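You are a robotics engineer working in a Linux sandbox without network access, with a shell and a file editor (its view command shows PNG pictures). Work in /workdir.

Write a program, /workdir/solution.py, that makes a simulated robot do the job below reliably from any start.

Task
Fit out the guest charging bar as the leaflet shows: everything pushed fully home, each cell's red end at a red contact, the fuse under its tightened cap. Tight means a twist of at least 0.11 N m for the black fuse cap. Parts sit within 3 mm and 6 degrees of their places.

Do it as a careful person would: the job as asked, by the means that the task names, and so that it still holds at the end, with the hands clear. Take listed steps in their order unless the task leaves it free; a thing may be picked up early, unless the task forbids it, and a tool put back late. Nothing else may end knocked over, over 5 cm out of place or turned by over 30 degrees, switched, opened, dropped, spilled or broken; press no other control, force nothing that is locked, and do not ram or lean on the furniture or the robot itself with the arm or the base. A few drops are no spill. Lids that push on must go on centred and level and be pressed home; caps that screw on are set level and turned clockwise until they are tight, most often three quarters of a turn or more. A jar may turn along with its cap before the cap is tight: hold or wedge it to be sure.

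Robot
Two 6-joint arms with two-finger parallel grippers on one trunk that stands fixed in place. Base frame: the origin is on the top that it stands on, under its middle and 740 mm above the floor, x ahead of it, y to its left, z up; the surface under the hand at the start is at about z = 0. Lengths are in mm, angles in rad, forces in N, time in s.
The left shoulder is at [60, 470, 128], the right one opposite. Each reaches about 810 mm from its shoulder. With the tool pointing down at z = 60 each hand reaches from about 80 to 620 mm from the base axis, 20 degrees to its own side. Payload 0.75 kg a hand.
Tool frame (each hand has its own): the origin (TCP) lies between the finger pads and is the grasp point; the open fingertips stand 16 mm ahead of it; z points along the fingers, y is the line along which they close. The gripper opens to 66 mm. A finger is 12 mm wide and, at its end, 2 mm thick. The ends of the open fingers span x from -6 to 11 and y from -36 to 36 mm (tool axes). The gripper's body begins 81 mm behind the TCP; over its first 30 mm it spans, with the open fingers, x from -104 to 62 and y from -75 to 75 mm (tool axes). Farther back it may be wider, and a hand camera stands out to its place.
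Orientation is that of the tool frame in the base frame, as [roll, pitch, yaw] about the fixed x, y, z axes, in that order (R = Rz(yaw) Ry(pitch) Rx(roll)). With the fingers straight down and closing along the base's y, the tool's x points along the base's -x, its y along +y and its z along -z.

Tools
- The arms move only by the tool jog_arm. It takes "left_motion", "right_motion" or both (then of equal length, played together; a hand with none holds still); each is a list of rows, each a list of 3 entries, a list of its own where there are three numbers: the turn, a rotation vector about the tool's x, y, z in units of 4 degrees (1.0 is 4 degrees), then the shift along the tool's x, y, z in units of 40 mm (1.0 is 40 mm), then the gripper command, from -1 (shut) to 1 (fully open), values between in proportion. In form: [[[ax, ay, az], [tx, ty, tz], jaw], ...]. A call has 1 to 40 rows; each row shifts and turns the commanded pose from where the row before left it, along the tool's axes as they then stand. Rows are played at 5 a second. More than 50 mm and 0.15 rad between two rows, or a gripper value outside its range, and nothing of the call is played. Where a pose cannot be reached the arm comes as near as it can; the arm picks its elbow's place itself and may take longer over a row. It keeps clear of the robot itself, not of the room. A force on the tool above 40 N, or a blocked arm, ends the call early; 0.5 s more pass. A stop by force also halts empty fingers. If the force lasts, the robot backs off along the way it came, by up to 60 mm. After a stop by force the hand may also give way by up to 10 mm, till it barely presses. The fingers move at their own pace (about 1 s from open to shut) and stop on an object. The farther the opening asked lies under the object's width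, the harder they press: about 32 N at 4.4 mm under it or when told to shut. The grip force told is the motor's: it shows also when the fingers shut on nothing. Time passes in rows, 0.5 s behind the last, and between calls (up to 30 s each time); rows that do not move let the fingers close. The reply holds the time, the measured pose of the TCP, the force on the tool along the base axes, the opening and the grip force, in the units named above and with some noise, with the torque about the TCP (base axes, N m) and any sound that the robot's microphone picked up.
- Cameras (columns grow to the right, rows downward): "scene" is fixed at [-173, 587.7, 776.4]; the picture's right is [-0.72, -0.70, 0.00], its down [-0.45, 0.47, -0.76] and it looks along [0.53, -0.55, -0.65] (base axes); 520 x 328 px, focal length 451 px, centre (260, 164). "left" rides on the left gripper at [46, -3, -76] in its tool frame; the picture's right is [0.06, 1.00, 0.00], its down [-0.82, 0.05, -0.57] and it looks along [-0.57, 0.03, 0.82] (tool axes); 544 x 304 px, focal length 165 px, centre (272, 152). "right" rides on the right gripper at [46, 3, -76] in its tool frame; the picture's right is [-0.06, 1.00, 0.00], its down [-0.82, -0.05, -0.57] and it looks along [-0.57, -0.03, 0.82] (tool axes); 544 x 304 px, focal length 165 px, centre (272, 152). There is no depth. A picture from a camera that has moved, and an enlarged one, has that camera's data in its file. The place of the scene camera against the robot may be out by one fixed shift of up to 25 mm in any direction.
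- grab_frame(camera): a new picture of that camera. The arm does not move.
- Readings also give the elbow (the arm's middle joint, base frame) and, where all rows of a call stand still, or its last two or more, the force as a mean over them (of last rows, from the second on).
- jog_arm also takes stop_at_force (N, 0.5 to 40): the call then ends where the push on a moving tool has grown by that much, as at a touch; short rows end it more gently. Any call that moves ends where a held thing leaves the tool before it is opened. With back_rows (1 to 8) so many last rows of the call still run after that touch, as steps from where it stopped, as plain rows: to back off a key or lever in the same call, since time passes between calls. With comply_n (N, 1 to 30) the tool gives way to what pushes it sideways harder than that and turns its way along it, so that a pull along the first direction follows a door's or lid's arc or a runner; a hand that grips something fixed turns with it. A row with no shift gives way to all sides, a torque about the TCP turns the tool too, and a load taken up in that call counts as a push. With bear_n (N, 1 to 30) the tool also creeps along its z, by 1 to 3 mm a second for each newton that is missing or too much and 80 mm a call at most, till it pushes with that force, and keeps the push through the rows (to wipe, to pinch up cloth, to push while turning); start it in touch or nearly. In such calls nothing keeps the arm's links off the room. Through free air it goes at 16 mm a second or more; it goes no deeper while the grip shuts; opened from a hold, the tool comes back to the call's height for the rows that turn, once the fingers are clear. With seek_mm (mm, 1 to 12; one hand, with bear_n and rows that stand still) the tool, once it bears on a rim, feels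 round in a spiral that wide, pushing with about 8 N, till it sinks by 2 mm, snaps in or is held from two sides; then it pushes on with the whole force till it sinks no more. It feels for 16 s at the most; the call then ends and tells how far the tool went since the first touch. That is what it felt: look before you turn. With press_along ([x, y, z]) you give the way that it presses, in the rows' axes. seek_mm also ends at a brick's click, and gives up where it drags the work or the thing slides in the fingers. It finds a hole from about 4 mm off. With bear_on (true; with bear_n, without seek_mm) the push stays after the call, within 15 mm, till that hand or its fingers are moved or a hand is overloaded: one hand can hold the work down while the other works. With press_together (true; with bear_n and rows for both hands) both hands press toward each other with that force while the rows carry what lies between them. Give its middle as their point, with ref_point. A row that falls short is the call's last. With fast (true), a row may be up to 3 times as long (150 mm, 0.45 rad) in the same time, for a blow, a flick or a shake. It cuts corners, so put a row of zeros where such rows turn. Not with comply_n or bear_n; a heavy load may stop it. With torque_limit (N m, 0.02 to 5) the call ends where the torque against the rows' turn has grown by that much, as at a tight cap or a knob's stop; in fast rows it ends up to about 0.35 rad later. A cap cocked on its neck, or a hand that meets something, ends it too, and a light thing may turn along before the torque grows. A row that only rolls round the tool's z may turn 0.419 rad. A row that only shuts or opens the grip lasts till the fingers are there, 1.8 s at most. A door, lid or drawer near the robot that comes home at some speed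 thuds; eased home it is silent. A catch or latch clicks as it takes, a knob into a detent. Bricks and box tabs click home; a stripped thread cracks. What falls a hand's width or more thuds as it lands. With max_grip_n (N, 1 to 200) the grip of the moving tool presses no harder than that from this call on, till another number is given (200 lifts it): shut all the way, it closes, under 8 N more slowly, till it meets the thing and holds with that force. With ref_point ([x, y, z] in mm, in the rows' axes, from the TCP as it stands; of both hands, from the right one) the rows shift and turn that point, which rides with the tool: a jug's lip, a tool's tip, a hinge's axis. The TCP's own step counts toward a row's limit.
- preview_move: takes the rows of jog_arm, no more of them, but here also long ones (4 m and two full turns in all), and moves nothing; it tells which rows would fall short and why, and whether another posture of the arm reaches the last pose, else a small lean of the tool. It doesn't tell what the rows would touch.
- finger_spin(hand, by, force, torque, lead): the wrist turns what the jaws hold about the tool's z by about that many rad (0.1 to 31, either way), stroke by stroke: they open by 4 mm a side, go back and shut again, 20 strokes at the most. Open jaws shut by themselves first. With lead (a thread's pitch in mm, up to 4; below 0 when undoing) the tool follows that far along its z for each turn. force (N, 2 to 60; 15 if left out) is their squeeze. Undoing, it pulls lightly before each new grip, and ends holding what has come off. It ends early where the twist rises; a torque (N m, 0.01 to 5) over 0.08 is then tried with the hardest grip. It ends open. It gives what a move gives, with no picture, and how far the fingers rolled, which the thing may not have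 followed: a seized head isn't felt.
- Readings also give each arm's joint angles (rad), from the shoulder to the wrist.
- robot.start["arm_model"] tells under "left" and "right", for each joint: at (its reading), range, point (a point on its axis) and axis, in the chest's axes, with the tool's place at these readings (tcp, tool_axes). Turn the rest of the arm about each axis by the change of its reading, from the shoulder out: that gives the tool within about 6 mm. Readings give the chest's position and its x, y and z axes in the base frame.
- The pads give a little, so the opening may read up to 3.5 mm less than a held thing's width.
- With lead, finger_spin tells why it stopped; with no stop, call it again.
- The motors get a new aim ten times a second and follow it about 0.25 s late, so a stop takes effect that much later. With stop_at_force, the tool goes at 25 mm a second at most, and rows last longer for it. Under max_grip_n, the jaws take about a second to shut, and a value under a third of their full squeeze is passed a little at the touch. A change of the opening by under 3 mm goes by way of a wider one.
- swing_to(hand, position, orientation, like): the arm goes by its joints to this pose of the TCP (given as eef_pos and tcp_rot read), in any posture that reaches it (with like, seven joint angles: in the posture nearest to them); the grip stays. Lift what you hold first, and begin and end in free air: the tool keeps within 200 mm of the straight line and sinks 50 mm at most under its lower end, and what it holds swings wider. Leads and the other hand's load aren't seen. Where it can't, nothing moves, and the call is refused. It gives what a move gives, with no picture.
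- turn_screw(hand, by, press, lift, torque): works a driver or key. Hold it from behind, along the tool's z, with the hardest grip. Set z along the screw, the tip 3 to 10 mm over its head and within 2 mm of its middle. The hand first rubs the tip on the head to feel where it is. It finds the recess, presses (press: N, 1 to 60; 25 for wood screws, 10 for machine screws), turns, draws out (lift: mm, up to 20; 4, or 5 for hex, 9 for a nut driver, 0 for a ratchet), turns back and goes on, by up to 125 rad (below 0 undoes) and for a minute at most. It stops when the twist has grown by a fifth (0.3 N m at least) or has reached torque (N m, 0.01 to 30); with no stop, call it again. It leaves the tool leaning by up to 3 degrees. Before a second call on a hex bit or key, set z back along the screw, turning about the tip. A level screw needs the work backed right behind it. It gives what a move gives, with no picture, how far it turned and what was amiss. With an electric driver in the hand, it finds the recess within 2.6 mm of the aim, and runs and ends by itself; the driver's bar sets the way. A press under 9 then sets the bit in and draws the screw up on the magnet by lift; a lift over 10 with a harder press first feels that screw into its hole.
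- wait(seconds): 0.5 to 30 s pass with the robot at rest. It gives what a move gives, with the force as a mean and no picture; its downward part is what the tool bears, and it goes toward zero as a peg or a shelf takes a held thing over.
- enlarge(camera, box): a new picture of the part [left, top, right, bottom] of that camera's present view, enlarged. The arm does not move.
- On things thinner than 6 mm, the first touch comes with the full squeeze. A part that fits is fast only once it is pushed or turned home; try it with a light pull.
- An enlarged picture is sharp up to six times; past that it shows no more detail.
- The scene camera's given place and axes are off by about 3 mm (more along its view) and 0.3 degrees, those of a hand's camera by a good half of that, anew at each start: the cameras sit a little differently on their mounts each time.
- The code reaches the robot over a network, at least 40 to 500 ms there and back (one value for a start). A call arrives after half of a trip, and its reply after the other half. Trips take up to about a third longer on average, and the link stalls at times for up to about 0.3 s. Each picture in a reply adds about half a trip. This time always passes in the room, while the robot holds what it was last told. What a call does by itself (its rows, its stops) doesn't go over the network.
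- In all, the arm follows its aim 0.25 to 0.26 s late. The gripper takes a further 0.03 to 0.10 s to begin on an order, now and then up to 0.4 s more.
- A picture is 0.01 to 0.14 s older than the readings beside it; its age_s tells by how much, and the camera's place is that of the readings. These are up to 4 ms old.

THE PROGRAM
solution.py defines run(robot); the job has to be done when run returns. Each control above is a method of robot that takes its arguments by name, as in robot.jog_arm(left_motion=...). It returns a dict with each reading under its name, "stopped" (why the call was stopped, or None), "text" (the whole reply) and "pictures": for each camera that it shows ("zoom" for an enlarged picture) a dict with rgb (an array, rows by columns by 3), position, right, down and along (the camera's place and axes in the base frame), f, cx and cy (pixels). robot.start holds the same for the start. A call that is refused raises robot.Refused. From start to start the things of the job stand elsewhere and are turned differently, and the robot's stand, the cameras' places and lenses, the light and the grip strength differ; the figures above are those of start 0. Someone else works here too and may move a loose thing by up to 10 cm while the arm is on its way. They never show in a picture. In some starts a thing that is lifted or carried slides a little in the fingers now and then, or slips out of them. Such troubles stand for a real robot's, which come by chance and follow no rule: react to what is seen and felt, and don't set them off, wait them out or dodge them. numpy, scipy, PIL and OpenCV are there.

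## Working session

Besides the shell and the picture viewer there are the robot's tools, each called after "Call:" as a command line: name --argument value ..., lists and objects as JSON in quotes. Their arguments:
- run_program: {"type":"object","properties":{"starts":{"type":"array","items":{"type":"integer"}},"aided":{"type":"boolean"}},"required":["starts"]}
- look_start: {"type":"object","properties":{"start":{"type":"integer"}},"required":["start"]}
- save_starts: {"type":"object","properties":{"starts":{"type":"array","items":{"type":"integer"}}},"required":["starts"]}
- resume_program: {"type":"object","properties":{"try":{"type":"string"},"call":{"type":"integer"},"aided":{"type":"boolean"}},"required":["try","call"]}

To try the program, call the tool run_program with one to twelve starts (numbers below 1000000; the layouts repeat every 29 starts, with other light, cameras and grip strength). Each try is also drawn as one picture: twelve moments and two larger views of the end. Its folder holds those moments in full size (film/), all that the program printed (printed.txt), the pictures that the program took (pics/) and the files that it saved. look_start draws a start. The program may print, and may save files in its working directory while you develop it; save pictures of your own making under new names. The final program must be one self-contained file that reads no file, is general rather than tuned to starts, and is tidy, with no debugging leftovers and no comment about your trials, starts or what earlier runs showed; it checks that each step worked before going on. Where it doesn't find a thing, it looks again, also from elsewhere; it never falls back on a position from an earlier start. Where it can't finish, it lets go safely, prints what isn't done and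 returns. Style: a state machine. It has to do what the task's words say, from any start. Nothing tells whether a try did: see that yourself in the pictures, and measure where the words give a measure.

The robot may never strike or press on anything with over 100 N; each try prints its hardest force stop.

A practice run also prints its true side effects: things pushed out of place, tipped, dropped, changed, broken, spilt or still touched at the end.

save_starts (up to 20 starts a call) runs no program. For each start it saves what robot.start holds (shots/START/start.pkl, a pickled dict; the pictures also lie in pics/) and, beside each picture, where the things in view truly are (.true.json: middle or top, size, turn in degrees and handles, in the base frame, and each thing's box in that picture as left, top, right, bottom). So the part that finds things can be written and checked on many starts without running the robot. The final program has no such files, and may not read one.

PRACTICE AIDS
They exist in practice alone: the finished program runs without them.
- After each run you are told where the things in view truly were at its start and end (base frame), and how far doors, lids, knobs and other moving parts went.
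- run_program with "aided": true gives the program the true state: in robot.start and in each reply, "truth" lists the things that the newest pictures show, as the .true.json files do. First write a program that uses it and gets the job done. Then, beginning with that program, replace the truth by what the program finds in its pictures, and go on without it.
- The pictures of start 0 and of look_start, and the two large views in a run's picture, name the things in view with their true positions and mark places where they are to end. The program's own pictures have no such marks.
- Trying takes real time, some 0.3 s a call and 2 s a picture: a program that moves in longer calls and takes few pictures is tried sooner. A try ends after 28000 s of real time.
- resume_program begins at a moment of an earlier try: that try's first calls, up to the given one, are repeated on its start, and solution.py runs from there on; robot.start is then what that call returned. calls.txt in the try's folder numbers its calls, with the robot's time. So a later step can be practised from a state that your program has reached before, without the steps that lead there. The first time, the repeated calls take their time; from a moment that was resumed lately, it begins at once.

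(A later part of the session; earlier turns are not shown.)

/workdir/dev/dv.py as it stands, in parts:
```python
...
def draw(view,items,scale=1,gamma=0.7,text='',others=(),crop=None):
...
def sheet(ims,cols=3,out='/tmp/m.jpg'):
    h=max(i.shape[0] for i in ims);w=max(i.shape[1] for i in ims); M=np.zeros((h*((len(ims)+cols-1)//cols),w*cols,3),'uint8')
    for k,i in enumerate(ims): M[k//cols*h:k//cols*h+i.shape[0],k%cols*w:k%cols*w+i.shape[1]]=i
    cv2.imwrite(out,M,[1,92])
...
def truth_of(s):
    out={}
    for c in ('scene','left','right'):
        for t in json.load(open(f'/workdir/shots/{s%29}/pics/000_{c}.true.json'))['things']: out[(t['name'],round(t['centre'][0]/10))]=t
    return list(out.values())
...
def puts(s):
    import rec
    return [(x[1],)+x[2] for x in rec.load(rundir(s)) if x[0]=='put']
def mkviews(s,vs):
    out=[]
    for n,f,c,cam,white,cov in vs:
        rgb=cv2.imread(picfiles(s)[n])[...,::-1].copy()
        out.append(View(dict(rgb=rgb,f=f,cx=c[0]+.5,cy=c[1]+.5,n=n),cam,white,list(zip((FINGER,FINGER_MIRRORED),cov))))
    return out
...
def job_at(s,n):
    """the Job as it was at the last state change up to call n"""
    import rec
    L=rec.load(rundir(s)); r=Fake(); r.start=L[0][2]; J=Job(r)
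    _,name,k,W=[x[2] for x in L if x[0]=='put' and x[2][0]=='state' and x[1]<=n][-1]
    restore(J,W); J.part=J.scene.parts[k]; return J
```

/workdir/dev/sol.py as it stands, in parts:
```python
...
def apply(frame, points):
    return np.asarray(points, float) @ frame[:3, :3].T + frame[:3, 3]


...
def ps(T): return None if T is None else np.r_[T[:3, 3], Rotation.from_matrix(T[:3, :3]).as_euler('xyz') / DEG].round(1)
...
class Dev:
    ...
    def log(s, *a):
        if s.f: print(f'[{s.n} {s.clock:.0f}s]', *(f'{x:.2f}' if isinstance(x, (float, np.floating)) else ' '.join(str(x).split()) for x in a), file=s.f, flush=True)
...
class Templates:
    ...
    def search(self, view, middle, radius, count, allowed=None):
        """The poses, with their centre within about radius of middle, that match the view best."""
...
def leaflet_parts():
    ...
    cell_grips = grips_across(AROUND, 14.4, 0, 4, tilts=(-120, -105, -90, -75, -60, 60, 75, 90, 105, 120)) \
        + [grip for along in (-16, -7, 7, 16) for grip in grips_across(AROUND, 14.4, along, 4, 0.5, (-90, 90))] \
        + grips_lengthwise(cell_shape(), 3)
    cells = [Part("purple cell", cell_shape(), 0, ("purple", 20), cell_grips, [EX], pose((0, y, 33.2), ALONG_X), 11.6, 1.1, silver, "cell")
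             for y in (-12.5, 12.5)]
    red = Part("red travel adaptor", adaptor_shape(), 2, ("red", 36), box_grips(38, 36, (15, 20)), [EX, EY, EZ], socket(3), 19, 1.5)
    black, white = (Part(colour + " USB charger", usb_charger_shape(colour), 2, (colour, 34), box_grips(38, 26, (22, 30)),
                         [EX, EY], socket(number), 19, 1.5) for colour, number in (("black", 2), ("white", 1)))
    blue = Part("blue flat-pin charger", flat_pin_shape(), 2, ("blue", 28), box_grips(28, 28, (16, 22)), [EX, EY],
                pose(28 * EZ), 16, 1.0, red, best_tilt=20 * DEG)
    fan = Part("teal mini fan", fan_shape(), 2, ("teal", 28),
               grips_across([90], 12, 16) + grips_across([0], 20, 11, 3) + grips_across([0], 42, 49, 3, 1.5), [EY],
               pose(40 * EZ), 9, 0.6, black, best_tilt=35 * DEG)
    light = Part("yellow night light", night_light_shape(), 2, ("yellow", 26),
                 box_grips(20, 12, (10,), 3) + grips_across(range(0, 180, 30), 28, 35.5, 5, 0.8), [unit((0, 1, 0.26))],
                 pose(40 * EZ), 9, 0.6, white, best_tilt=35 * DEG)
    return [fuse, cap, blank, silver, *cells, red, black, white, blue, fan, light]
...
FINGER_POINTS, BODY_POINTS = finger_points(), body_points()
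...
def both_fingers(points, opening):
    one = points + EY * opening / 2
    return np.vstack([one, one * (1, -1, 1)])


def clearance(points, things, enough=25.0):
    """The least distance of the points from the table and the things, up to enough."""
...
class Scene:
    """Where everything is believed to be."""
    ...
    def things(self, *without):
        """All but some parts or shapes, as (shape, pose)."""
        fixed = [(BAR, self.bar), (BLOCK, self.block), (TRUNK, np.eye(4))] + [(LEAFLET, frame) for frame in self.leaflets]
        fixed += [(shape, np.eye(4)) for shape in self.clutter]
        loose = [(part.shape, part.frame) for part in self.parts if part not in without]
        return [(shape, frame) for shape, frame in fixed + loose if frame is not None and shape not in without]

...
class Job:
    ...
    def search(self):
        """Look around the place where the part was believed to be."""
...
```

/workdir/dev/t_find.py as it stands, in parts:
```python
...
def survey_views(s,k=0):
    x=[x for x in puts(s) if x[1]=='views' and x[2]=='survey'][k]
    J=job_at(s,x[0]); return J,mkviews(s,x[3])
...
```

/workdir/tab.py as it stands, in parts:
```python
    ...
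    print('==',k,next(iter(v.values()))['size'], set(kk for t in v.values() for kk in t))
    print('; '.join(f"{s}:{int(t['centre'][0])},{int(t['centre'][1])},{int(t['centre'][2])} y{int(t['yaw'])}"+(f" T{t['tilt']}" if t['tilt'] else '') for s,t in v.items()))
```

View /tmp/m.jpg

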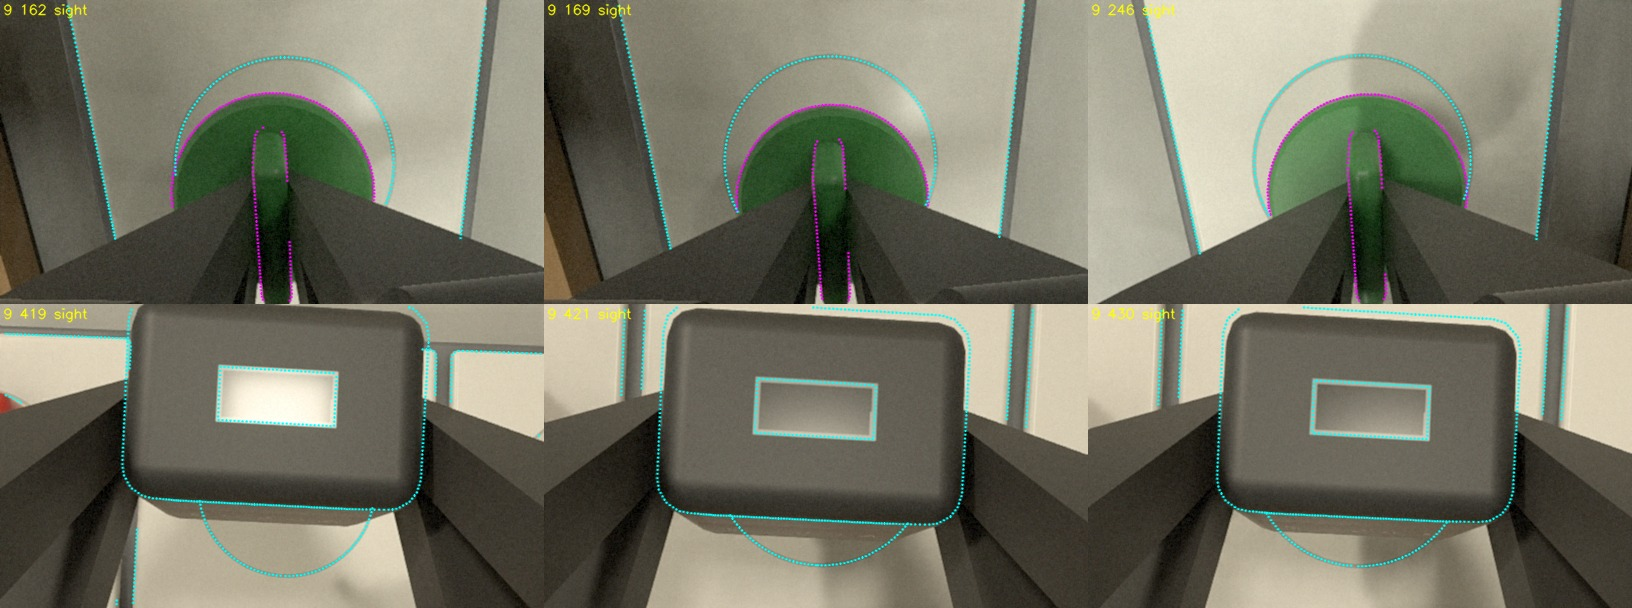

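```bash
cd /workdir/dev; cat > st_ins.py <<'E'
import re,sys,glob,collections
R=collections.defaultdict(list)
num=lambda s:[float(x) for x in s.split()]
for d in sorted(sum((glob.glob(f'/workdir/runs/{a}*/log.txt') for a in sys.argv[1:]),[])):
    s=d.split('start')[1].split('/')[0]; cur=None
    for l in open(d):
        m=re.search(r'== PLAN (.*) cpu',l)
        if m: name=m[1]
        m=re.search(r'leg \w+ w ([\d.]+) tilt ([-\d.]+).*True',l)
        if m: cur=dict(s=s,w=float(m[1]),t=float(m[2]),n=0,ih=None,off=None); R[name].append(cur)
        if not cur: continue
        m=re.search(r'in hand \[(.*?)\]',l)
        if m and cur['ih'] is None: cur['ih']=num(m[1])
        if 'peck' in l: cur['n']+=1
        m=re.search(r'press \d+ \[(.*?)\]',l)
        if m and cur['off'] is None: cur['off']=num(m[1])
for k,v in R.items():
    print(k[:10],' '.join(f"|{c['s']}:t{c['t']:.0f} x{c['ih'][0]:.1f} p{c['ih'][4]:.0f} n{c['n']}"+(f" ({c['off'][0]:.1f},{c['off'][1]:.1f})" if c['off'] else ' FAIL') for c in v if c['ih']))
E
python3 st_ins.py 020
```

```text
fuse |0:t-0 x2.1 p2 n3 (0.5,-4.0) |1:t-0 x2.2 p4 n1 (0.2,3.0) |10:t-0 x2.8 p1 n1 (-0.2,-1.6) |12:t-0 x3.3 p2 n1 (-0.2,1.0) |13:t-0 x3.6 p2 n1 (0.7,1.0) |2:t-0 x2.6 p4 n1 (-0.5,-0.1) |3:t-0 x2.2 p3 n1 (-1.1,3.8) |4:t-0 x2.2 p4 n1 (0.1,0.6) |6:t-0 x2.8 p0 n3 (-0.2,-3.3) |7:t-0 x2.3 p6 n1 (-0.5,0.9) |8:t-10 x3.3 p7 n1 (-0.4,0.8) |9:t-0 x2.4 p4 n1 (-1.1,0.7)
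fuse cap |0:t-0 x1.2 p0 n3 (1.3,0.9) |1:t-0 x-1.0 p-1 n1 (-0.0,1.0) |10:t-0 x1.2 p-0 n2 (0.3,1.3) |12:t-0 x0.6 p-0 n2 (-0.3,1.1) |13:t-0 x-0.1 p-0 n1 (1.1,-0.3) |3:t-0 x-0.2 p-0 n1 (-1.6,-0.6) |4:t-0 x0.4 p-1 n2 (0.5,-1.3) |6:t-0 x-0.3 p-1 n3 (-0.1,1.4) |7:t-0 x-0.6 p0 n1 (0.4,0.9) |8:t-0 x2.8 p-0 n1 (1.2,1.9) |9:t-0 x-1.6 p-0 n3 (-1.2,0.6)
green blan |1:t-0 x-0.2 p-1 n1 (-1.2,1.0) |10:t-10 x0.4 p4 n1 (1.4,-0.6) |12:t-50 x-1.5 p-1 n1 (1.4,0.9) |3:t-0 x-0.6 p-2 n1 (-0.6,3.2) |4:t-0 x-0.9 p-1 n1 (-0.8,-0.0) |6:t-0 x-0.1 p-4 n1 (1.7,1.6) |7:t-0 x-2.4 p2 n1 (0.7,1.8) |8:t-20 x-0.2 p8 n3 (1.1,-2.3) |9:t-0 x-0.9 p-5 n14 FAIL |9:t-0 x-0.7 p-4 n5 (-1.2,-1.9)
silver bat |1:t-0 x-0.4 p0 n1 (-1.0,0.7) |10:t-0 x0.6 p-0 n1 (-0.1,-0.2) |12:t-0 x-0.5 p-0 n1 (1.8,0.1) |3:t-0 x-1.7 p-0 n4 (-0.5,1.9) |4:t-0 x-0.4 p0 n1 (-1.2,0.1) |6:t-0 x0.3 p0 n2 (1.6,0.1) |7:t-0 x-0.4 p0 n1 (-0.2,0.1) |8:t-0 x1.1 p0 n1 (1.4,-1.3) |9:t-0 x-1.5 p0 n1 (-0.7,1.7)
purple cel |1:t90 x-0.7 p2 n1 (-0.8,0.4) |1:t90 x1.8 p2 n1 (-1.0,0.4) |10:t90 x1.1 p0 n1 (0.6,-1.1) |10:t90 x0.5 p2 n1 (1.1,-0.7) |12:t90 x2.0 p2 n1 (0.7,-0.4) |12:t90 x0.4 p2 n1 (1.2,-1.1) |3:t90 x-1.2 p1 n1 (-1.0,0.8) |3:t90 x-0.7 p1 n1 (-0.9,0.4) |4:t90 x-1.6 p1 n1 (-0.8,-0.6) |4:t90 x0.3 p1 n1 (-1.1,-0.8) |6:t90 x0.5 p1 n1 (1.0,-0.6) |6:t90 x0.4 p2 n1 (1.1,-0.2) |7:t90 x0.1 p-2 n1 (-0.5,-3.1) |7:t90 x0.0 p2 n1 (0.3,0.1) |7:t90 x0.2 p2 n1 (0.2,-0.5) |8:t90 x0.9 p1 n1 (0.8,-1.7) |8:t90 x0.8 p2 n1 (1.2,-1.9) |9:t90 x-1.3 p2 n1 (-0.7,1.0) |9:t90 x-1.3 p2 n1 (-0.5,0.6)
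red travel |1:t-0 x0.0 p-0 n1 (-0.2,-0.3) |10:t10 x0.1 p-0 n1 (-0.0,0.2) |12:t-0 x-0.1 p0 n1 (0.4,0.3) |3:t-0 x-1.4 p0 n1 (0.6,-0.0) |4:t-0 x-1.3 p-0 n1 (0.5,-0.1) |6:t-30 x0.8 p0 n1 (0.9,0.4) |7:t-0 x0.3 p1 n1 (0.5,-0.0) |8:t-0 x2.7 p0 n1 (-0.1,0.1) |9:t-0 x-0.8 p0 n1 (0.2,0.4)
black USB  |1:t10 x-0.1 p-0 n1 (-0.2,-0.1) |10:t-0 x0.8 p0 n1 (0.4,0.1) |12:t-40 x1.2 p1 n1 (-0.1,-0.7) |3:t-20 x-0.9 p1 n1 (0.1,0.3) |6:t10 x-0.0 p-0 n1 (0.1,-0.2) |7:t10 x-0.5 p-0 n1 (0.7,-0.2) |9:t-40 x4.2 p6 n16 FAIL
white USB  |1:t-60 x-0.6 p2 n1 (-0.2,0.3) |10:t70 x1.4 p1 n1 (0.8,-0.3) |3:t60 x-0.1 p1 n1 (0.3,-0.1) |6:t-60 x-0.2 p1 n1 (1.1,0.4) |7:t-0 x0.3 p0 n1 (0.1,-0.1)
blue flat- |1:t20 x0.6 p0 n2 (-1.5,-0.2) |10:t20 x-0.5 p0 n1 (-1.4,-0.2) |3:t10 x-0.7 p1 n1 (-0.7,-0.3) |6:t20 x1.2 p1 n1 (-1.9,1.1) |7:t10 x0.3 p0 n2 (-1.3,0.1)
teal mini  |1:t20 x-1.0 p-0 n1 (-0.7,0.1) |10:t20 x-0.1 p-0 n1 (0.8,2.1) |3:t20 x-0.9 p-0 n1 (-1.9,0.2) |6:t20 x0.4 p-0 n1 (0.1,2.0) |7:t20 x-0.0 p-0 n2 (0.9,-2.0)
yellow nig |1:t20 x-0.2 p-0 n1 (-1.1,0.2) |10:t20 x0.8 p-0 n2 (-0.1,-0.7) |3:t20 x-0.1 p-1 n1 (-1.2,-0.4) |6:t30 x0.6 p-0 n2 (-1.3,2.6)
```

```bash
cd /workdir; awk '/LOCATE green/{f=1} f' runs/020_start0/log.txt | grep -v "found\|== \|near\|miss \|base" | head -6 | cut -c1-150;  grep -h "bar" runs/020_start0/log.txt | tail -1; cd dev; cat > /tmp/t.py <<'E'
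from dv import *
import sol
for s,n in ((0,158),(9,476)):
    J=job_at(s,n); p=J.part; sc=J.scene; arm=J.rig.arms[s==0]; arm.reply={arm.side+'_gripper_width':20.}
    print(s,'tool',ps(arm.tool),arm.joints)
    print([ (len(c.points),c.low.round(),c.high.round()) for c in sc.clutter])
    pts=np.vstack([both_fingers(FINGER_POINTS[::2], 20), BODY_POINTS])
    print([round(clearance(apply(arm.tool,pts),[t]),1) for t in sc.things(p)])
E
python3 /tmp/t.py 2>&1 | tail -20 || true; cp /tmp/t.py t_tmp.py; python3 t_tmp.py
```

```text
[146 341s] located [293.7 86.8 13.6 -49.2 -0.1 90.1] [0.62 0.62 0.62] 1.00 moved [-0.1 0.1 0.6 -1.4 0.3 -0.9]
[146 341s] leg left w 26 tilt 60.00 tool [ 283.8 86.8 31.8 -179.9 10.8 0.2] goal [ 115.9 50. 19. 0. 0. -150. ] False
[158 369s] SETBACK there is no clear way
[159 372s] SETBACK there is no clear way
[160 374s] SETBACK there is no clear way
[161 376s] SETBACK there is no clear way
[17 33s] bar 0.90 [226.7 -33.5 0. 0. 0. -0. ] [-0.76 -0.4 0.32 1.29 1.03 0.57]
Traceback (most recent call last):
  File "/tmp/t.py", line 1, in <module>
    from dv import *
ModuleNotFoundError: No module named 'dv'
0 tool [ 232.83 -480.43  259.79  179.23   -0.11 -179.49] [-0.06 -0.6   2.   -0.01  1.73 -0.09]
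[(22, array([ 191., -515.,    0.]), array([ 275., -423.,   34.])), (24, array([ 320., -516.,    0.]), array([ 409., -422.,   34.])), (22, array([ 214., -513.,    0.]), array([ 281., -423.,   34.])), (28, array([ 323., -515.,    0.]), array([ 414., -422.,   34.])), (10, array([224., 279.,   0.]), array([335., 411.,  34.])), (10, array([340., 460.,   0.]), array([401., 551.,  34.])), (10, array([225., 278.,   0.]), array([336., 410.,  34.])), (14, array([223., 272.,   0.]), array([311., 353.,  34.]))]
[25.0, 25.0, 25.0, 25.0, 25.0, 25.0, 25.0, 25.0, 25.0, 25.0, 25.0, 25.0, 25.0, 25.0, 25.0, 25.0, 25.0, 25.0, 25.0, 25.0, 25.0, 25.0, 25.0, 25.0, 25.0]
9 tool [ 241.75   58.57  158.28  179.    -33.91 -178.73] [-0.95  0.55  1.12 -0.51  1.82 -1.02]
[(22, array([ 202., -512.,    0.]), array([ 286., -421.,   34.])), (24, array([ 331., -511.,    0.]), array([ 418., -418.,   34.])), (22, array([ 223., -511.,    0.]), array([ 293., -421.,   34.])), (30, array([ 334., -509.,    0.]), array([ 426., -419.,   34.])), (10, array([228., 282.,   0.]), array([337., 415.,  34.])), (10, array([341., 464.,   0.]), array([401., 553.,  34.])), (8, array([226., 282.,   0.]), array([336., 412.,  34.])), (14, array([226., 273.,   0.]), array([309., 350.,  34.]))]
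[25.0, 25.0, 25.0, 25.0, 25.0, 25.0, 25.0, 25.0, 25.0, 25.0, 25.0, 25.0, 25.0, 25.0, 25.0, 25.0, 25.0, 25.0, 25.0, 25.0, 25.0, 25.0, 25.0, 25.0, 25.0]
```

```bash
cd /workdir; python3 - <<'E'
import cv2,numpy as np
a=[cv2.resize(cv2.imread(f'shots/{s}/pics/000_scene.png'),None,fx=1.6,fy=1.6,interpolation=cv2.INTER_CUBIC) for s in (0,13)]
cv2.imwrite('/tmp/m.jpg',np.hstack(a))
E
cd dev; python3 - <<'E'
from dv import *
import collections
N=collections.defaultdict(list)
for s in range(29):
    T=truth_of(s); b=[t for t in T if t['name']=='plug block'][0]['centre']; L=[t for t in T if t['name']=='charging bar leaflet'][0]['centre']; out=[]
    for t in T:
        n=t['name']
        if any(w in n for w in('usb','red tr','silver','green bl','night','teal m','flat-pin','purple','fuse cap','ceramic')):
            c=np.array(t['centre'])-[b[0],b[1],0]
            if abs(c[0])<68 and abs(c[1])<225 and (t['tilt']==0 or 'cell' in n and abs(c[1]+145)<2): N[n].append(tuple(c)); continue
            out.append(f"{n.replace('black fuse ','').replace('yellow ','')[:3]}({c[0]:.0f},{c[1]:.0f})"+(f"T{t['tilt']}" if t['tilt'] and 'cell' not in n else ''))
    print(s,f'B{b[0]:.0f},{b[1]:.0f} L{L[1]-b[1]:.0f}',' '.join(out))
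for n,v in N.items(): print(n,collections.Counter([tuple(map(int,x)) for x in v]).most_common(4))
E
```

```text
Traceback (most recent call last):
  File "<stdin>", line 5, in <module>
IndexError: list index out of range
```

View /tmp/m.jpg

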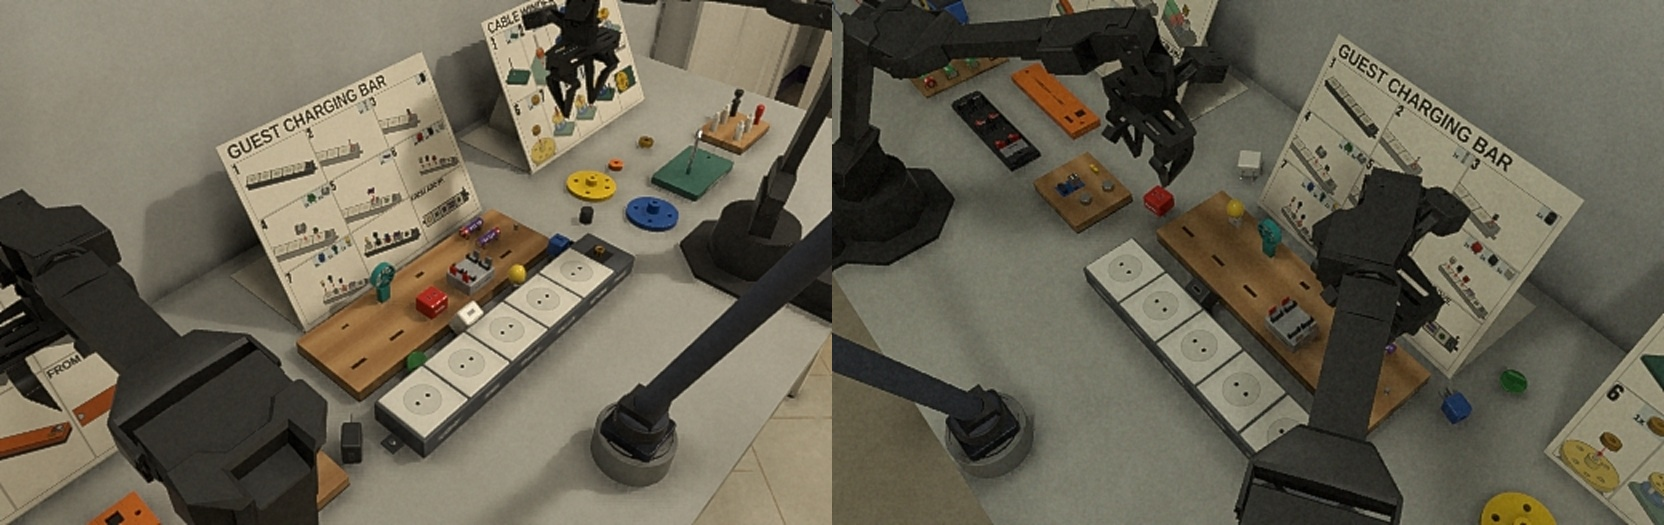

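```bash
cd /workdir/dev; cat > lay.py <<'E'
from dv import *
import collections
N=collections.defaultdict(list)
for s in map(int,sys.argv[1:]) if sys.argv[1:] else range(29):
    T=truth_of(s); b=[t for t in T if t['name']=='plug block'][0]['centre']; L=([t for t in T if t['name']=='charging bar leaflet']+[dict(centre=[0,999])])[0]['centre']; out=[]
    for t in T:
        n=t['name']
        if any(w in n for w in('usb ch','red tr','silver','green bl','night','teal m','flat-pin','purple','fuse cap','ceramic')):
            c=np.array(t['centre'])-[b[0],b[1],0]
            if abs(c[0])<68 and abs(c[1])<225 and (t['tilt']==0 or 'cell' in n and abs(c[1]+145)<2): N[n].append(tuple(c)); continue
            out.append(f"{n.replace('black fuse ','').replace('yellow ','')[:3]}({c[0]:.0f},{c[1]:.0f})"+(f"T{t['tilt']}" if t['tilt'] and 'cell' not in n else ''))
    print(s,f'B{b[0]:.0f},{b[1]:.0f} L{L[1]-b[1]:.0f}',' '.join(out))
if not sys.argv[1:]:
    for n,v in N.items(): print(n,collections.Counter([tuple(map(int,x)) for x in v]).most_common(3))
E
python3 lay.py
```

```text
Traceback (most recent call last):
  File "/workdir/dev/lay.py", line 5, in <module>
    T=truth_of(s); b=[t for t in T if t['name']=='plug block'][0]['centre']; L=([t for t in T if t['name']=='charging bar leaflet']+[dict(centre=[0,999])])[0]['centre']; out=[]
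                     ~~~~~~~~~~~~~~~~~~~~~~~~~~~~~~~~~~~~~~~~~^^^
IndexError: list index out of range
```

```bash
cd /workdir/dev; sed -i "s/b=\[t for t in T if t\['name'\]=='plug block'\]\[0\]\['centre'\]/b=([t for t in T if t['name']=='plug block']+[dict(centre=[0,0])])[0]['centre']/" lay.py; python3 lay.py
```

```text
0 B0,0 L999 cer(378,-245) whi(295,-12)T28 bla(266,238)T90 red(348,0) sil(348,-90) gre(294,88)T49 nig(291,-134) tea(416,35) blu(293,-250) pur(389,-185) pur(427,-185) cap(319,-377)
1 B378,10 L-29 whi(-64,273)T90 bla(-83,143)T28 gre(50,-299) pur(51,-162) cap(111,-307)
2 B378,-40 L-17 bla(25,276)T90 red(-76,54)T2 sil(-45,-269)T39 gre(73,-294) nig(87,232) blu(-81,123)T27 pur(17,-186) pur(82,-145) cap(9,-293)
3 B392,41 L-30 whi(50,271)T90 bla(-93,148)T49 gre(-237,-190) nig(-40,270) blu(-101,210) cap(-45,-308)
4 B378,-40 L-20 whi(-46,265)T90 gre(48,-308) nig(48,236) blu(-81,213)T11 cap(-65,-333)
5 B443,40 L5 whi(-94,280)T90 bla(26,304)T90 nig(-95,140)T86 pur(46,-164) cap(-40,-320)
6 B428,10 L-14 whi(-44,273)T90 bla(-81,18)T15 red(30,272)T90 nig(-87,93) blu(-81,-133)T27 pur(50,-183) cap(-40,-331)
7 B428,-90 L1089 bla(-84,-120)T36 red(-78,35)T22 sil(-49,-316) gre(40,-287) nig(-84,-53)T76 pur(30,-186) cap(142,-294)
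8 B378,-90 L-51 bla(-81,284)T90 gre(-84,-199)T15 nig(-88,130) cap(60,-318)
9 B378,-40 L-34 whi(-48,272)T90 bla(87,261)T90 gre(4,-304) nig(-82,32)T37 blu(90,-9)T52 cap(86,-356)
10 B428,-40 L-8 whi(-72,268)T90 bla(-79,157)T1 gre(-200,-320) nig(0,285) blu(80,240) cap(112,-268)
11 B378,10 L20 whi(11,282)T90 gre(5,-326) nig(-81,218) cap(17,-258)
12 B378,-40 L-17 whi(8,275)T90 bla(-180,269)T90 gre(-84,-141)T49 nig(-87,215) blu(-86,49) cap(19,-261)
13 B430,-90 L1089 whi(144,243)T90 bla(-84,77)T29 red(-28,265) gre(142,-305) blu(58,-271)T90
14 B378,-40 L1039 whi(-83,80)T28 bla(-79,154)T4 gre(64,-290) nig(52,258)T76 blu(-5,295) cap(-44,-274)
15 B428,10 L-87 whi(-81,49)T14 red(52,257) gre(-83,-156)T12 nig(-33,261) pur(12,-164) cap(-75,-336)
16 B428,10 L-20 bla(-22,286)T90 gre(72,-270) nig(-90,-72) blu(90,88)T48 cap(-141,-338)
17 B428,10 L-20 whi(97,221)T90 bla(-81,76)T3 red(33,268) nig(94,164)T48 blu(87,-53)T49 cap(19,-283)
18 B428,-90 L-38 whi(3,304)T90 bla(-84,226)T36 red(-77,122)T8 gre(8,-330) nig(71,276)T82 blu(-81,-205)T27 cap(-52,-325)
19 B428,-40 L-26 whi(4,290)T90 bla(121,245)T90 nig(-89,75) blu(69,-311) cap(-18,-335)
20 B428,110 L-20 whi(28,270)T90 bla(-80,179)T11 gre(-75,-319) cap(15,-291)
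21 B428,10 L-20 whi(-83,154)T28 bla(120,237)T90 red(0,304) gre(-37,-320) nig(-81,276) blu(118,-300) cap(-97,-329)
22 B428,60 L-20 whi(-83,165)T28 bla(90,85)T46 sil(36,277) gre(-86,-118)T49 nig(-52,275) blu(-80,-224)T13 cap(34,-283)
23 B378,-40 L-20 whi(-106,266)T90 bla(55,293)T90 gre(-84,-145)T49 nig(-86,-82)T76 blu(87,130)T50 cap(-216,-271)
24 B378,-40 L-20 whi(118,276)T90 bla(-80,135)T10 gre(79,-313) nig(90,59)T86 cap(-112,-321)
25 B421,12 L-23 gre(77,-326) nig(-62,268) blu(-12,-265) pur(45,-147) cap(-107,-298)
26 B428,60 L-51 whi(20,271)T90 bla(-82,222)T7 gre(52,-277) nig(-88,30) cap(-16,-316)
27 B428,60 L-5 whi(36,321)T90 bla(7,250)T90 red(-78,222)T22 blu(-80,67)T14 cap(153,-276)
28 B428,-90 L1089 whi(30,266)T90 bla(-83,180)T28 sil(-73,-124)T4 gre(-84,-211)T59 nig(-76,240) cap(70,-294)
red travel adaptor [((-30, 40, 29), 17), ((-29, 40, 29), 2)]
silver battery charger [((-30, -50, 34), 21), ((-31, -50, 34), 2), ((-32, -50, 34), 1)]
yellow night light [((38, 155, 45), 3), ((39, 154, 45), 1)]
teal mini fan [((38, 75, 55), 25), ((39, 74, 55), 2), ((40, 74, 55), 1)]
blue flat-pin charger [((38, -5, 31), 9), ((38, -6, 31), 1)]
purple cell [((50, -145, 35), 13), ((12, -145, 35), 12), ((11, -145, 35), 10)]
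ceramic fuse [((0, -205, 20), 16), ((1, -205, 20), 1), ((-2, -205, 20), 1)]
white usb charger [((-30, 190, 35), 4), ((-25, 190, 35), 1)]
black usb charger [((-30, 115, 35), 3), ((-27, 115, 35), 1)]
green blanking plug [((-30, -140, 24), 2), ((-34, -140, 24), 1)]
```

```bash
cd /workdir; grep -h "found" runs/020_start2/log.txt | head -12 | cut -c16-110; grep -h located runs/020_start2/log.txt | head -3 | cut -c1-140; cd dev; N=$(awk '/LOCATE fuse cap/{print substr($1,2); exit}' ../runs/020_start2/log.txt); python3 - <<E
from dv import *
from t_find import *
J,V=survey_views(2); P=J.scene.parts
it=[(p.shape,p.frame) for p in P if p.frame is not None]
ims=[draw(v,it,1.3,text=str(v.picture['n'])) for v in V[2:6]]
sheet(ims,2)
E
```

```text
red travel adaptor [ 300.2 12.1 22.3 0. 0. -122.5] 0.71 1.00
green blanking plug [ 449.9 -336.1 16.1 -0. 0. -115.9] 0.66 1.00
blue flat-pin charger [299.6 80.9 18.3 -26.8 -1.2 89.8] 0.79 1.00
teal mini fan [416. 31.5 19.5 -0. -0. 90.3] 0.63 1.00
yellow night light [464.3 189.4 7.4 0. 0. -52.6] 0.84 1.00
purple cell [ 394.8 -227.7 32.2 96.1 2.2 14. ] 0.46 0.94
purple cell [ 458.5 -187.6 4.4 90. 26. 179.1] 0.44 1.00
silver battery charger [ 326.3 -310.7 14. -38.7 0.2 -86.8] 0.65 1.00
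black USB charger [405.3 243.4 11.7 -90. 0. 165.1] 0.63 1.00
fuse cap [307.3 54.8 21. 99.3 20.9 -89. ] 0.34 1.00
white USB charger [347.1 147.7 23.3 -0. -0. 89.9] 0.88 1.00
fuse [ 377.5 -247. 3.4 -0. -0. 2.1] 0.48 1.00
[47 108s] located [ 378.3 -246.8 2.8 0. -0. -3.2] [0.59 0.57 0.59] 1.00 moved [ 0.8 0.1 -0.6 0. -0. 0. ]
[77 154s] located [284.5 63.6 30.2 90. -25.2 0.3] [0.2 0.31 0.29] 1.00 moved [-22.8 8.8 9.2 -14. -0.1 91.6]
[81 160s] located [283.3 39.3 38.6 -90. 5.9 -0.5] [0.3 0.29 0.3 ] 1.00 moved [ -1.2 -24.3 8.4 -0.6 0. 179.2]
```

View /tmp/m.jpg

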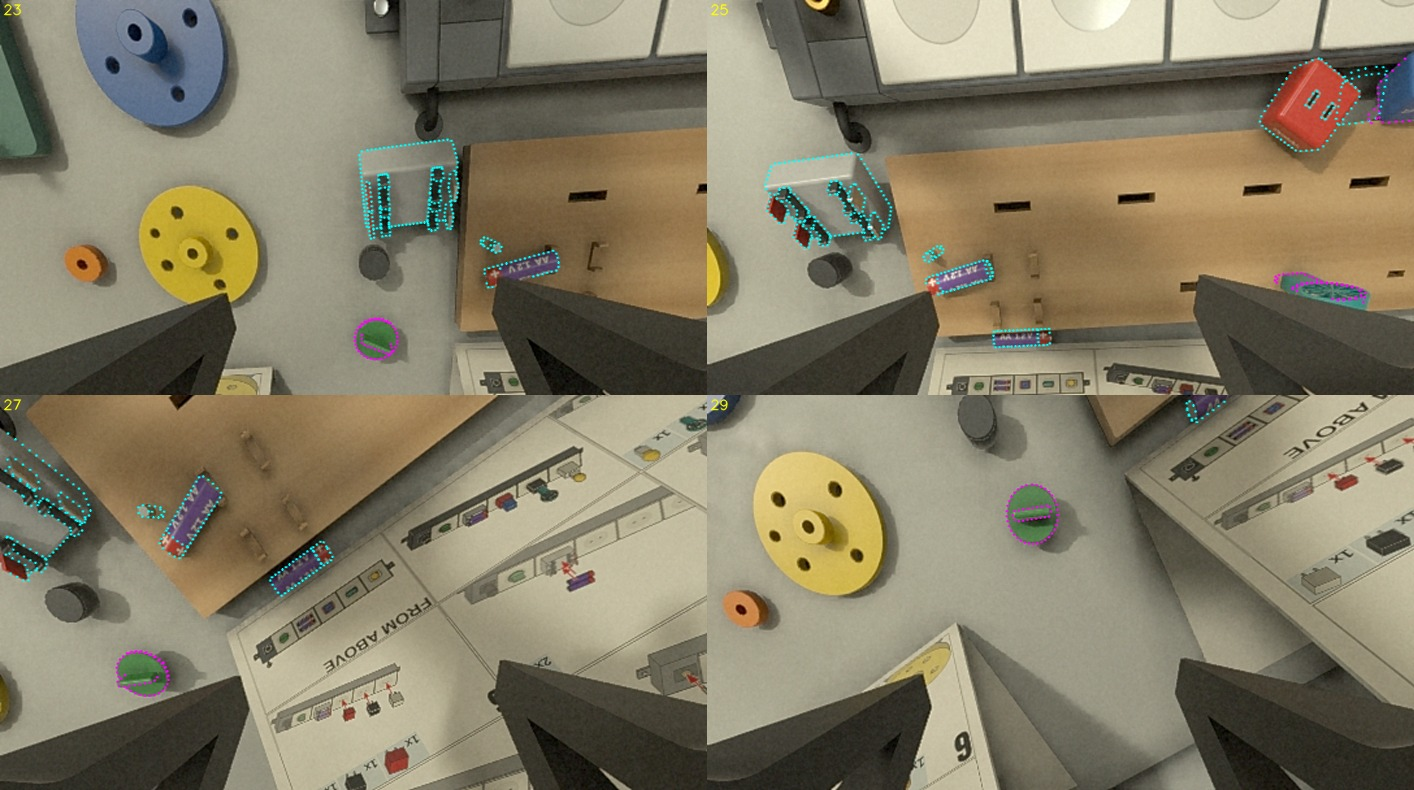

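```bash
cd /workdir/dev; python3 - <<E
from dv import *
P=Scene().parts; ims=[]
for s,tag,k,j in ((1,'near',7,-1),(1,'sight',7,0),(12,'sight',7,0),(9,'near',7,-1),(1,'sight',8,0),(10,'sight',8,0),(1,'sight',0,0),(3,'sight',2,0),(12,'sight',2,0)):
    x=[x for x in puts(s) if x[1]=='views' and x[2]==tag and x[4][0][0]==k][j]
    v=mkviews(s,x[3])[0]; ims.append(draw(v,[(P[k].shape,x[4][0][1])],1,text=f'{s} {tag}'))
sheet(ims,3)
E
```

```text
(no output)
```

View /tmp/m.jpg

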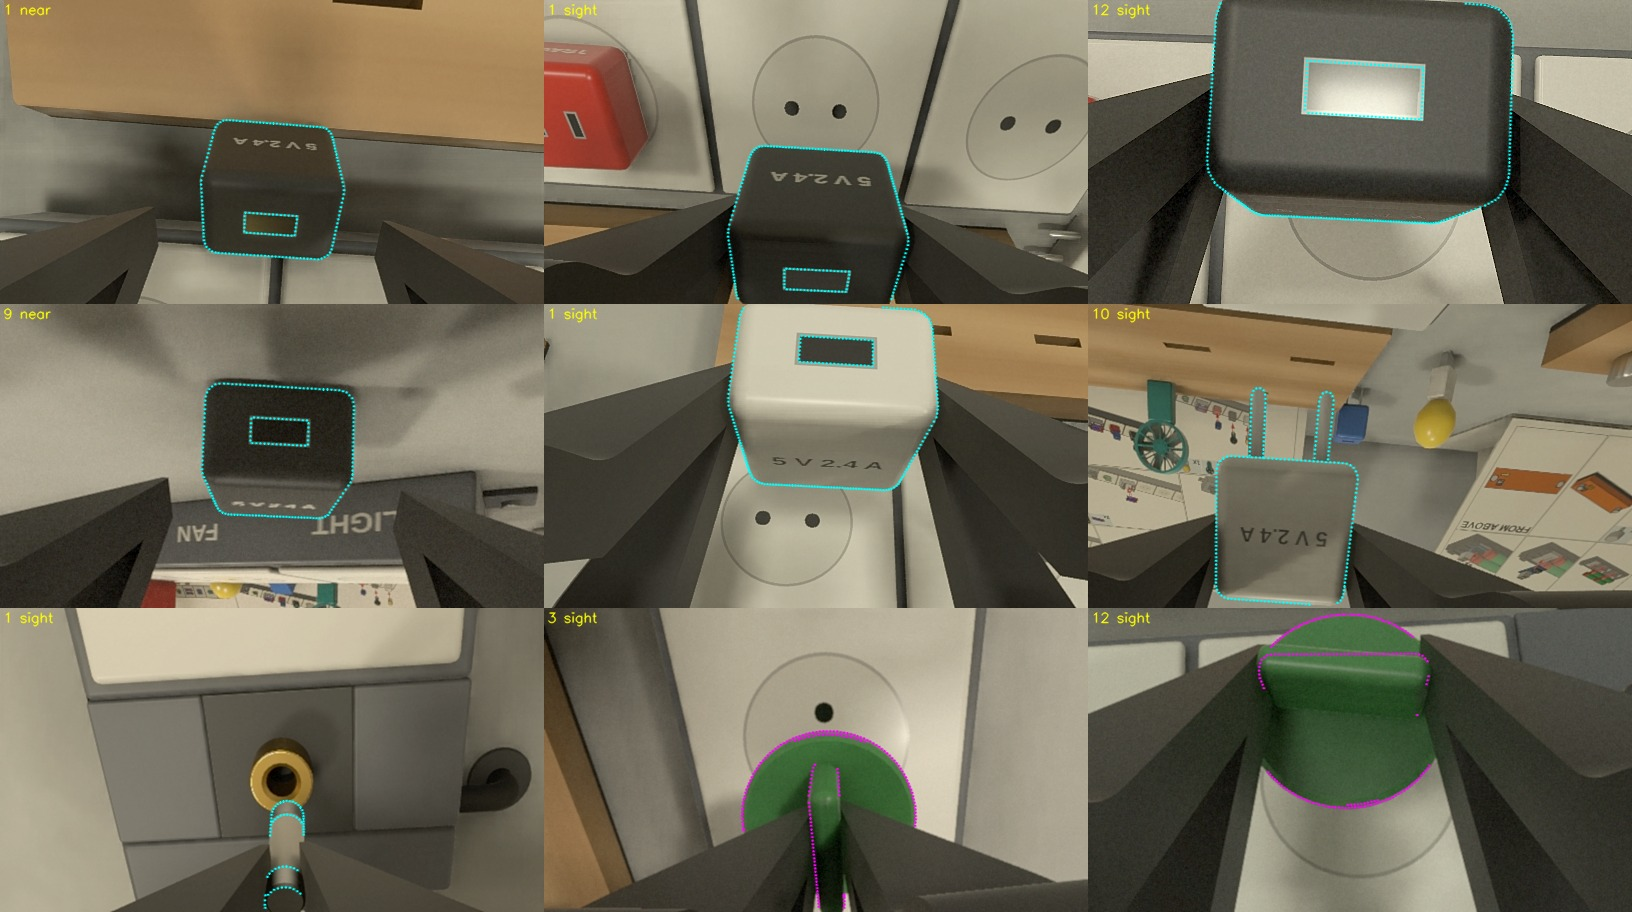

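```bash
cd /workdir; grep -h -B14 -A3 "not home" runs/020_start7/log.txt | grep -v "== \|base\|offset" | cut -c1-150; grep -h "check " runs/020_start{1,3,6,10,7,9}/log.txt | sed -E 's/.*check (.{6}).* \[ ?([^ ]+) +([^ ]+) +([^ ]+) .*\] ([^ ]+) [^ ]+ ([^ ]+) of (.*)/\1:\4\/\5\/\7/' | awk -F: '{s[$1]=s[$1]" "$2} END{for(k in s) print k":"s[k]}' | sed 's/\/4.50//g'
```

```text
[180 374s] in hand [-0. -0. 0.2 0.2 0.4 0.2] 0.57 78.18
[181 376s] press 8 [0.65 1.82 7.45] [ 0.3 -0.5 -0.3] [2.0, 2.3, 6.4]
[182 378s] press 16 [0.94 2.18 2.81] [ 0.5 -0.8 -0.1] [4.6, 5.7, 9.7]
[183 379s] press 24 [0.93 2.26 0.36] [ 0.8 -1. -0. ] [8.7, 9.0, 19.4]
[184 380s] press 30 [ 1.24 2.41 -0.89] [ 1. -1.2 -0.1] [12.5, 13.1, 20.6]
[185 382s] press 34 [ 1.26 2.48 -1.28] [ 1.1 -1.2 -0. ] [11.3, 11.3, 20.8]
[186 383s] eased [ 1.76 2.66 -1.35] [3.1, 3.6, -1.8]
[190 390s] check green blanking plug [-0. 1.1 2.3 1. -0. 1. ] 0.66 158.93 0.84 of 1.20
[190 390s] SETBACK it is not home
[194 396s] located [ 282.3 -256.6 42.7 -0. -5.1 90.2] [0.55 0.55 0.55] 1.00 moved [-1. -1.5 0.4 4.1 0.1 -1.1]
--
[266 510s] peck [0. 0.] [-1.12 -1.6 11.08] [ 0.04 -1.87 5.71] IN [0.3, 0.3, 8.3]
[267 510s] in hand [ 0.2 0.1 -0.6 -0.2 4. 0.6] 0.45 106.28
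[268 512s] press 5 [-0.53 -3.12 3.79] [-3.8 -0. -0.4] [3.9, 5.9, 10.9]
[269 513s] press 10 [ 0.34 -3.39 1.81] [-3.7 -0. -0.5] [1.3, 3.0, 13.1]
[270 514s] press 16 [ 0.36 -3.47 1.41] [-3.6 -0. -0.6] [5.0, 7.0, 23.0]
[271 515s] eased [ 0.46 -3.37 1.51] [-0.6, -0.8, 1.1]
[275 522s] check purple cell [-1.3 -0.7 -1.1 -3.4 -0. 3. ] 0.18 123.45 0.54 of 1.20
[275 522s] SETBACK it is not home
[279 527s] located [ 293.5 -173.3 79.4 106.1 2.1 -180. ] [0.62 0.38 0.61] 0.99 moved [ -0.6 -4.5 7.3 -12.7 -1. -3.8]
[73 162s] check fuse [ 0.2 0.2 -0.2 -1.4 0.1 0. ] 0.54 39.62 1.00 of 2.20: 
black : -1.3/0.92 -0.7/0.81 -1.3/0.93 -0.6/0.87 -1.5/0.93 -0.9/0.83 -2.5/0.89 -1./0.80 -1.9/0.91
red tr: -1.5/0.77 -1.7/0.66 -1.8/0.82 -1.7/0.69 -1.5/0.79 -2./0.69 -1.7/0.88 -1.4/0.65 -2./0.76 -2.4/0.79
white : -0.9/0.73 0.1/0.64 -0.5/0.75 0.1/0.64 -0.2/0.71 0.3/0.59 -0.3/0.73 0.4/0.53 -0.6/0.69
purple: 0.4/0.60 0.8/0.62 -0.1/0.68 1./0.70 0.8/0.56 1.6/0.55 -0.5/0.71 0.8/0.65 1./0.45 1.2/0.49 0./0.61 0.8/0.63 0.9/0.47 0.2/0.49 -0.2/0.66 0.3/0.62 -1.1/0.18/1.20 0.1/0.58 -2.5/0.50 0.7/0.55 1.1/0.57
yellow: 2./0.79 0.5/0.74 1.7/0.81 0.3/0.81 1.2/0.71 0.6/0.76 0.4/0.84 -0.7/0.77
fuse c: -0.8/0.52/2.20 0.5/0.54 -1.4/0.49/2.20 1.4/0.62 -1.4/0.48/2.20 0.3/0.52 -1.1/0.53/2.20 -0.2/0.61 -0.5/0.54/2.20 -0.7/0.51/2.20
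[82 155s] check fuse [-0.1 -0.1 -0.9 0.8 0. 0. ] 0.60 40.33 1.00 of 2.20: 
[73 150s] check fuse [ 0. 0. -0.6 -0.3 0.2 0. ] 0.47 40.65 1.00 of 2.20: 
[71 148s] check fuse [-0. -0. -1. -0.3 -0.9 -0. ] 0.43 40.48 1.00 of 2.20: 
green : -2.3/0.64 -1.9/0.68 -2.5/0.62 -1.1/0.72 -2.1/0.53 -1.5/0.65 -2.1/0.60 -1.5/0.75 2.3/0.66/1.20 -2.2/0.58 -0.7/0.65/1.20 -2./0.75
teal m: 0.9/0.70 -0.6/0.63 0.2/0.71 -0.8/0.62 1.3/0.72 -0.5/0.63 0.6/0.66 -0.5/0.63 0.4/0.78
blue f: 2.1/0.83 1.1/0.76 1./0.85 0./0.81 2.5/0.66 1.8/0.74 1.8/0.81 1.3/0.76 0.8/0.72
[72 138s] check fuse [-0.4 -0.1 -0.2 -1.7 -1. -0. ] 0.52 41.63 1.00 of 2.20: 
[75 148s] check fuse [ 0.1 0.1 -0.3 -1.7 -0.5 0. ] 0.53 41.94 1.00 of 2.20: 
silver: -0.2/0.69 -0.2/0.58 -0.8/0.63 -0.4/0.57 -1.2/0.60 -0.7/0.54 -0.7/0.63 -0.5/0.56 -0.9/0.61 -0.8/0.63
```

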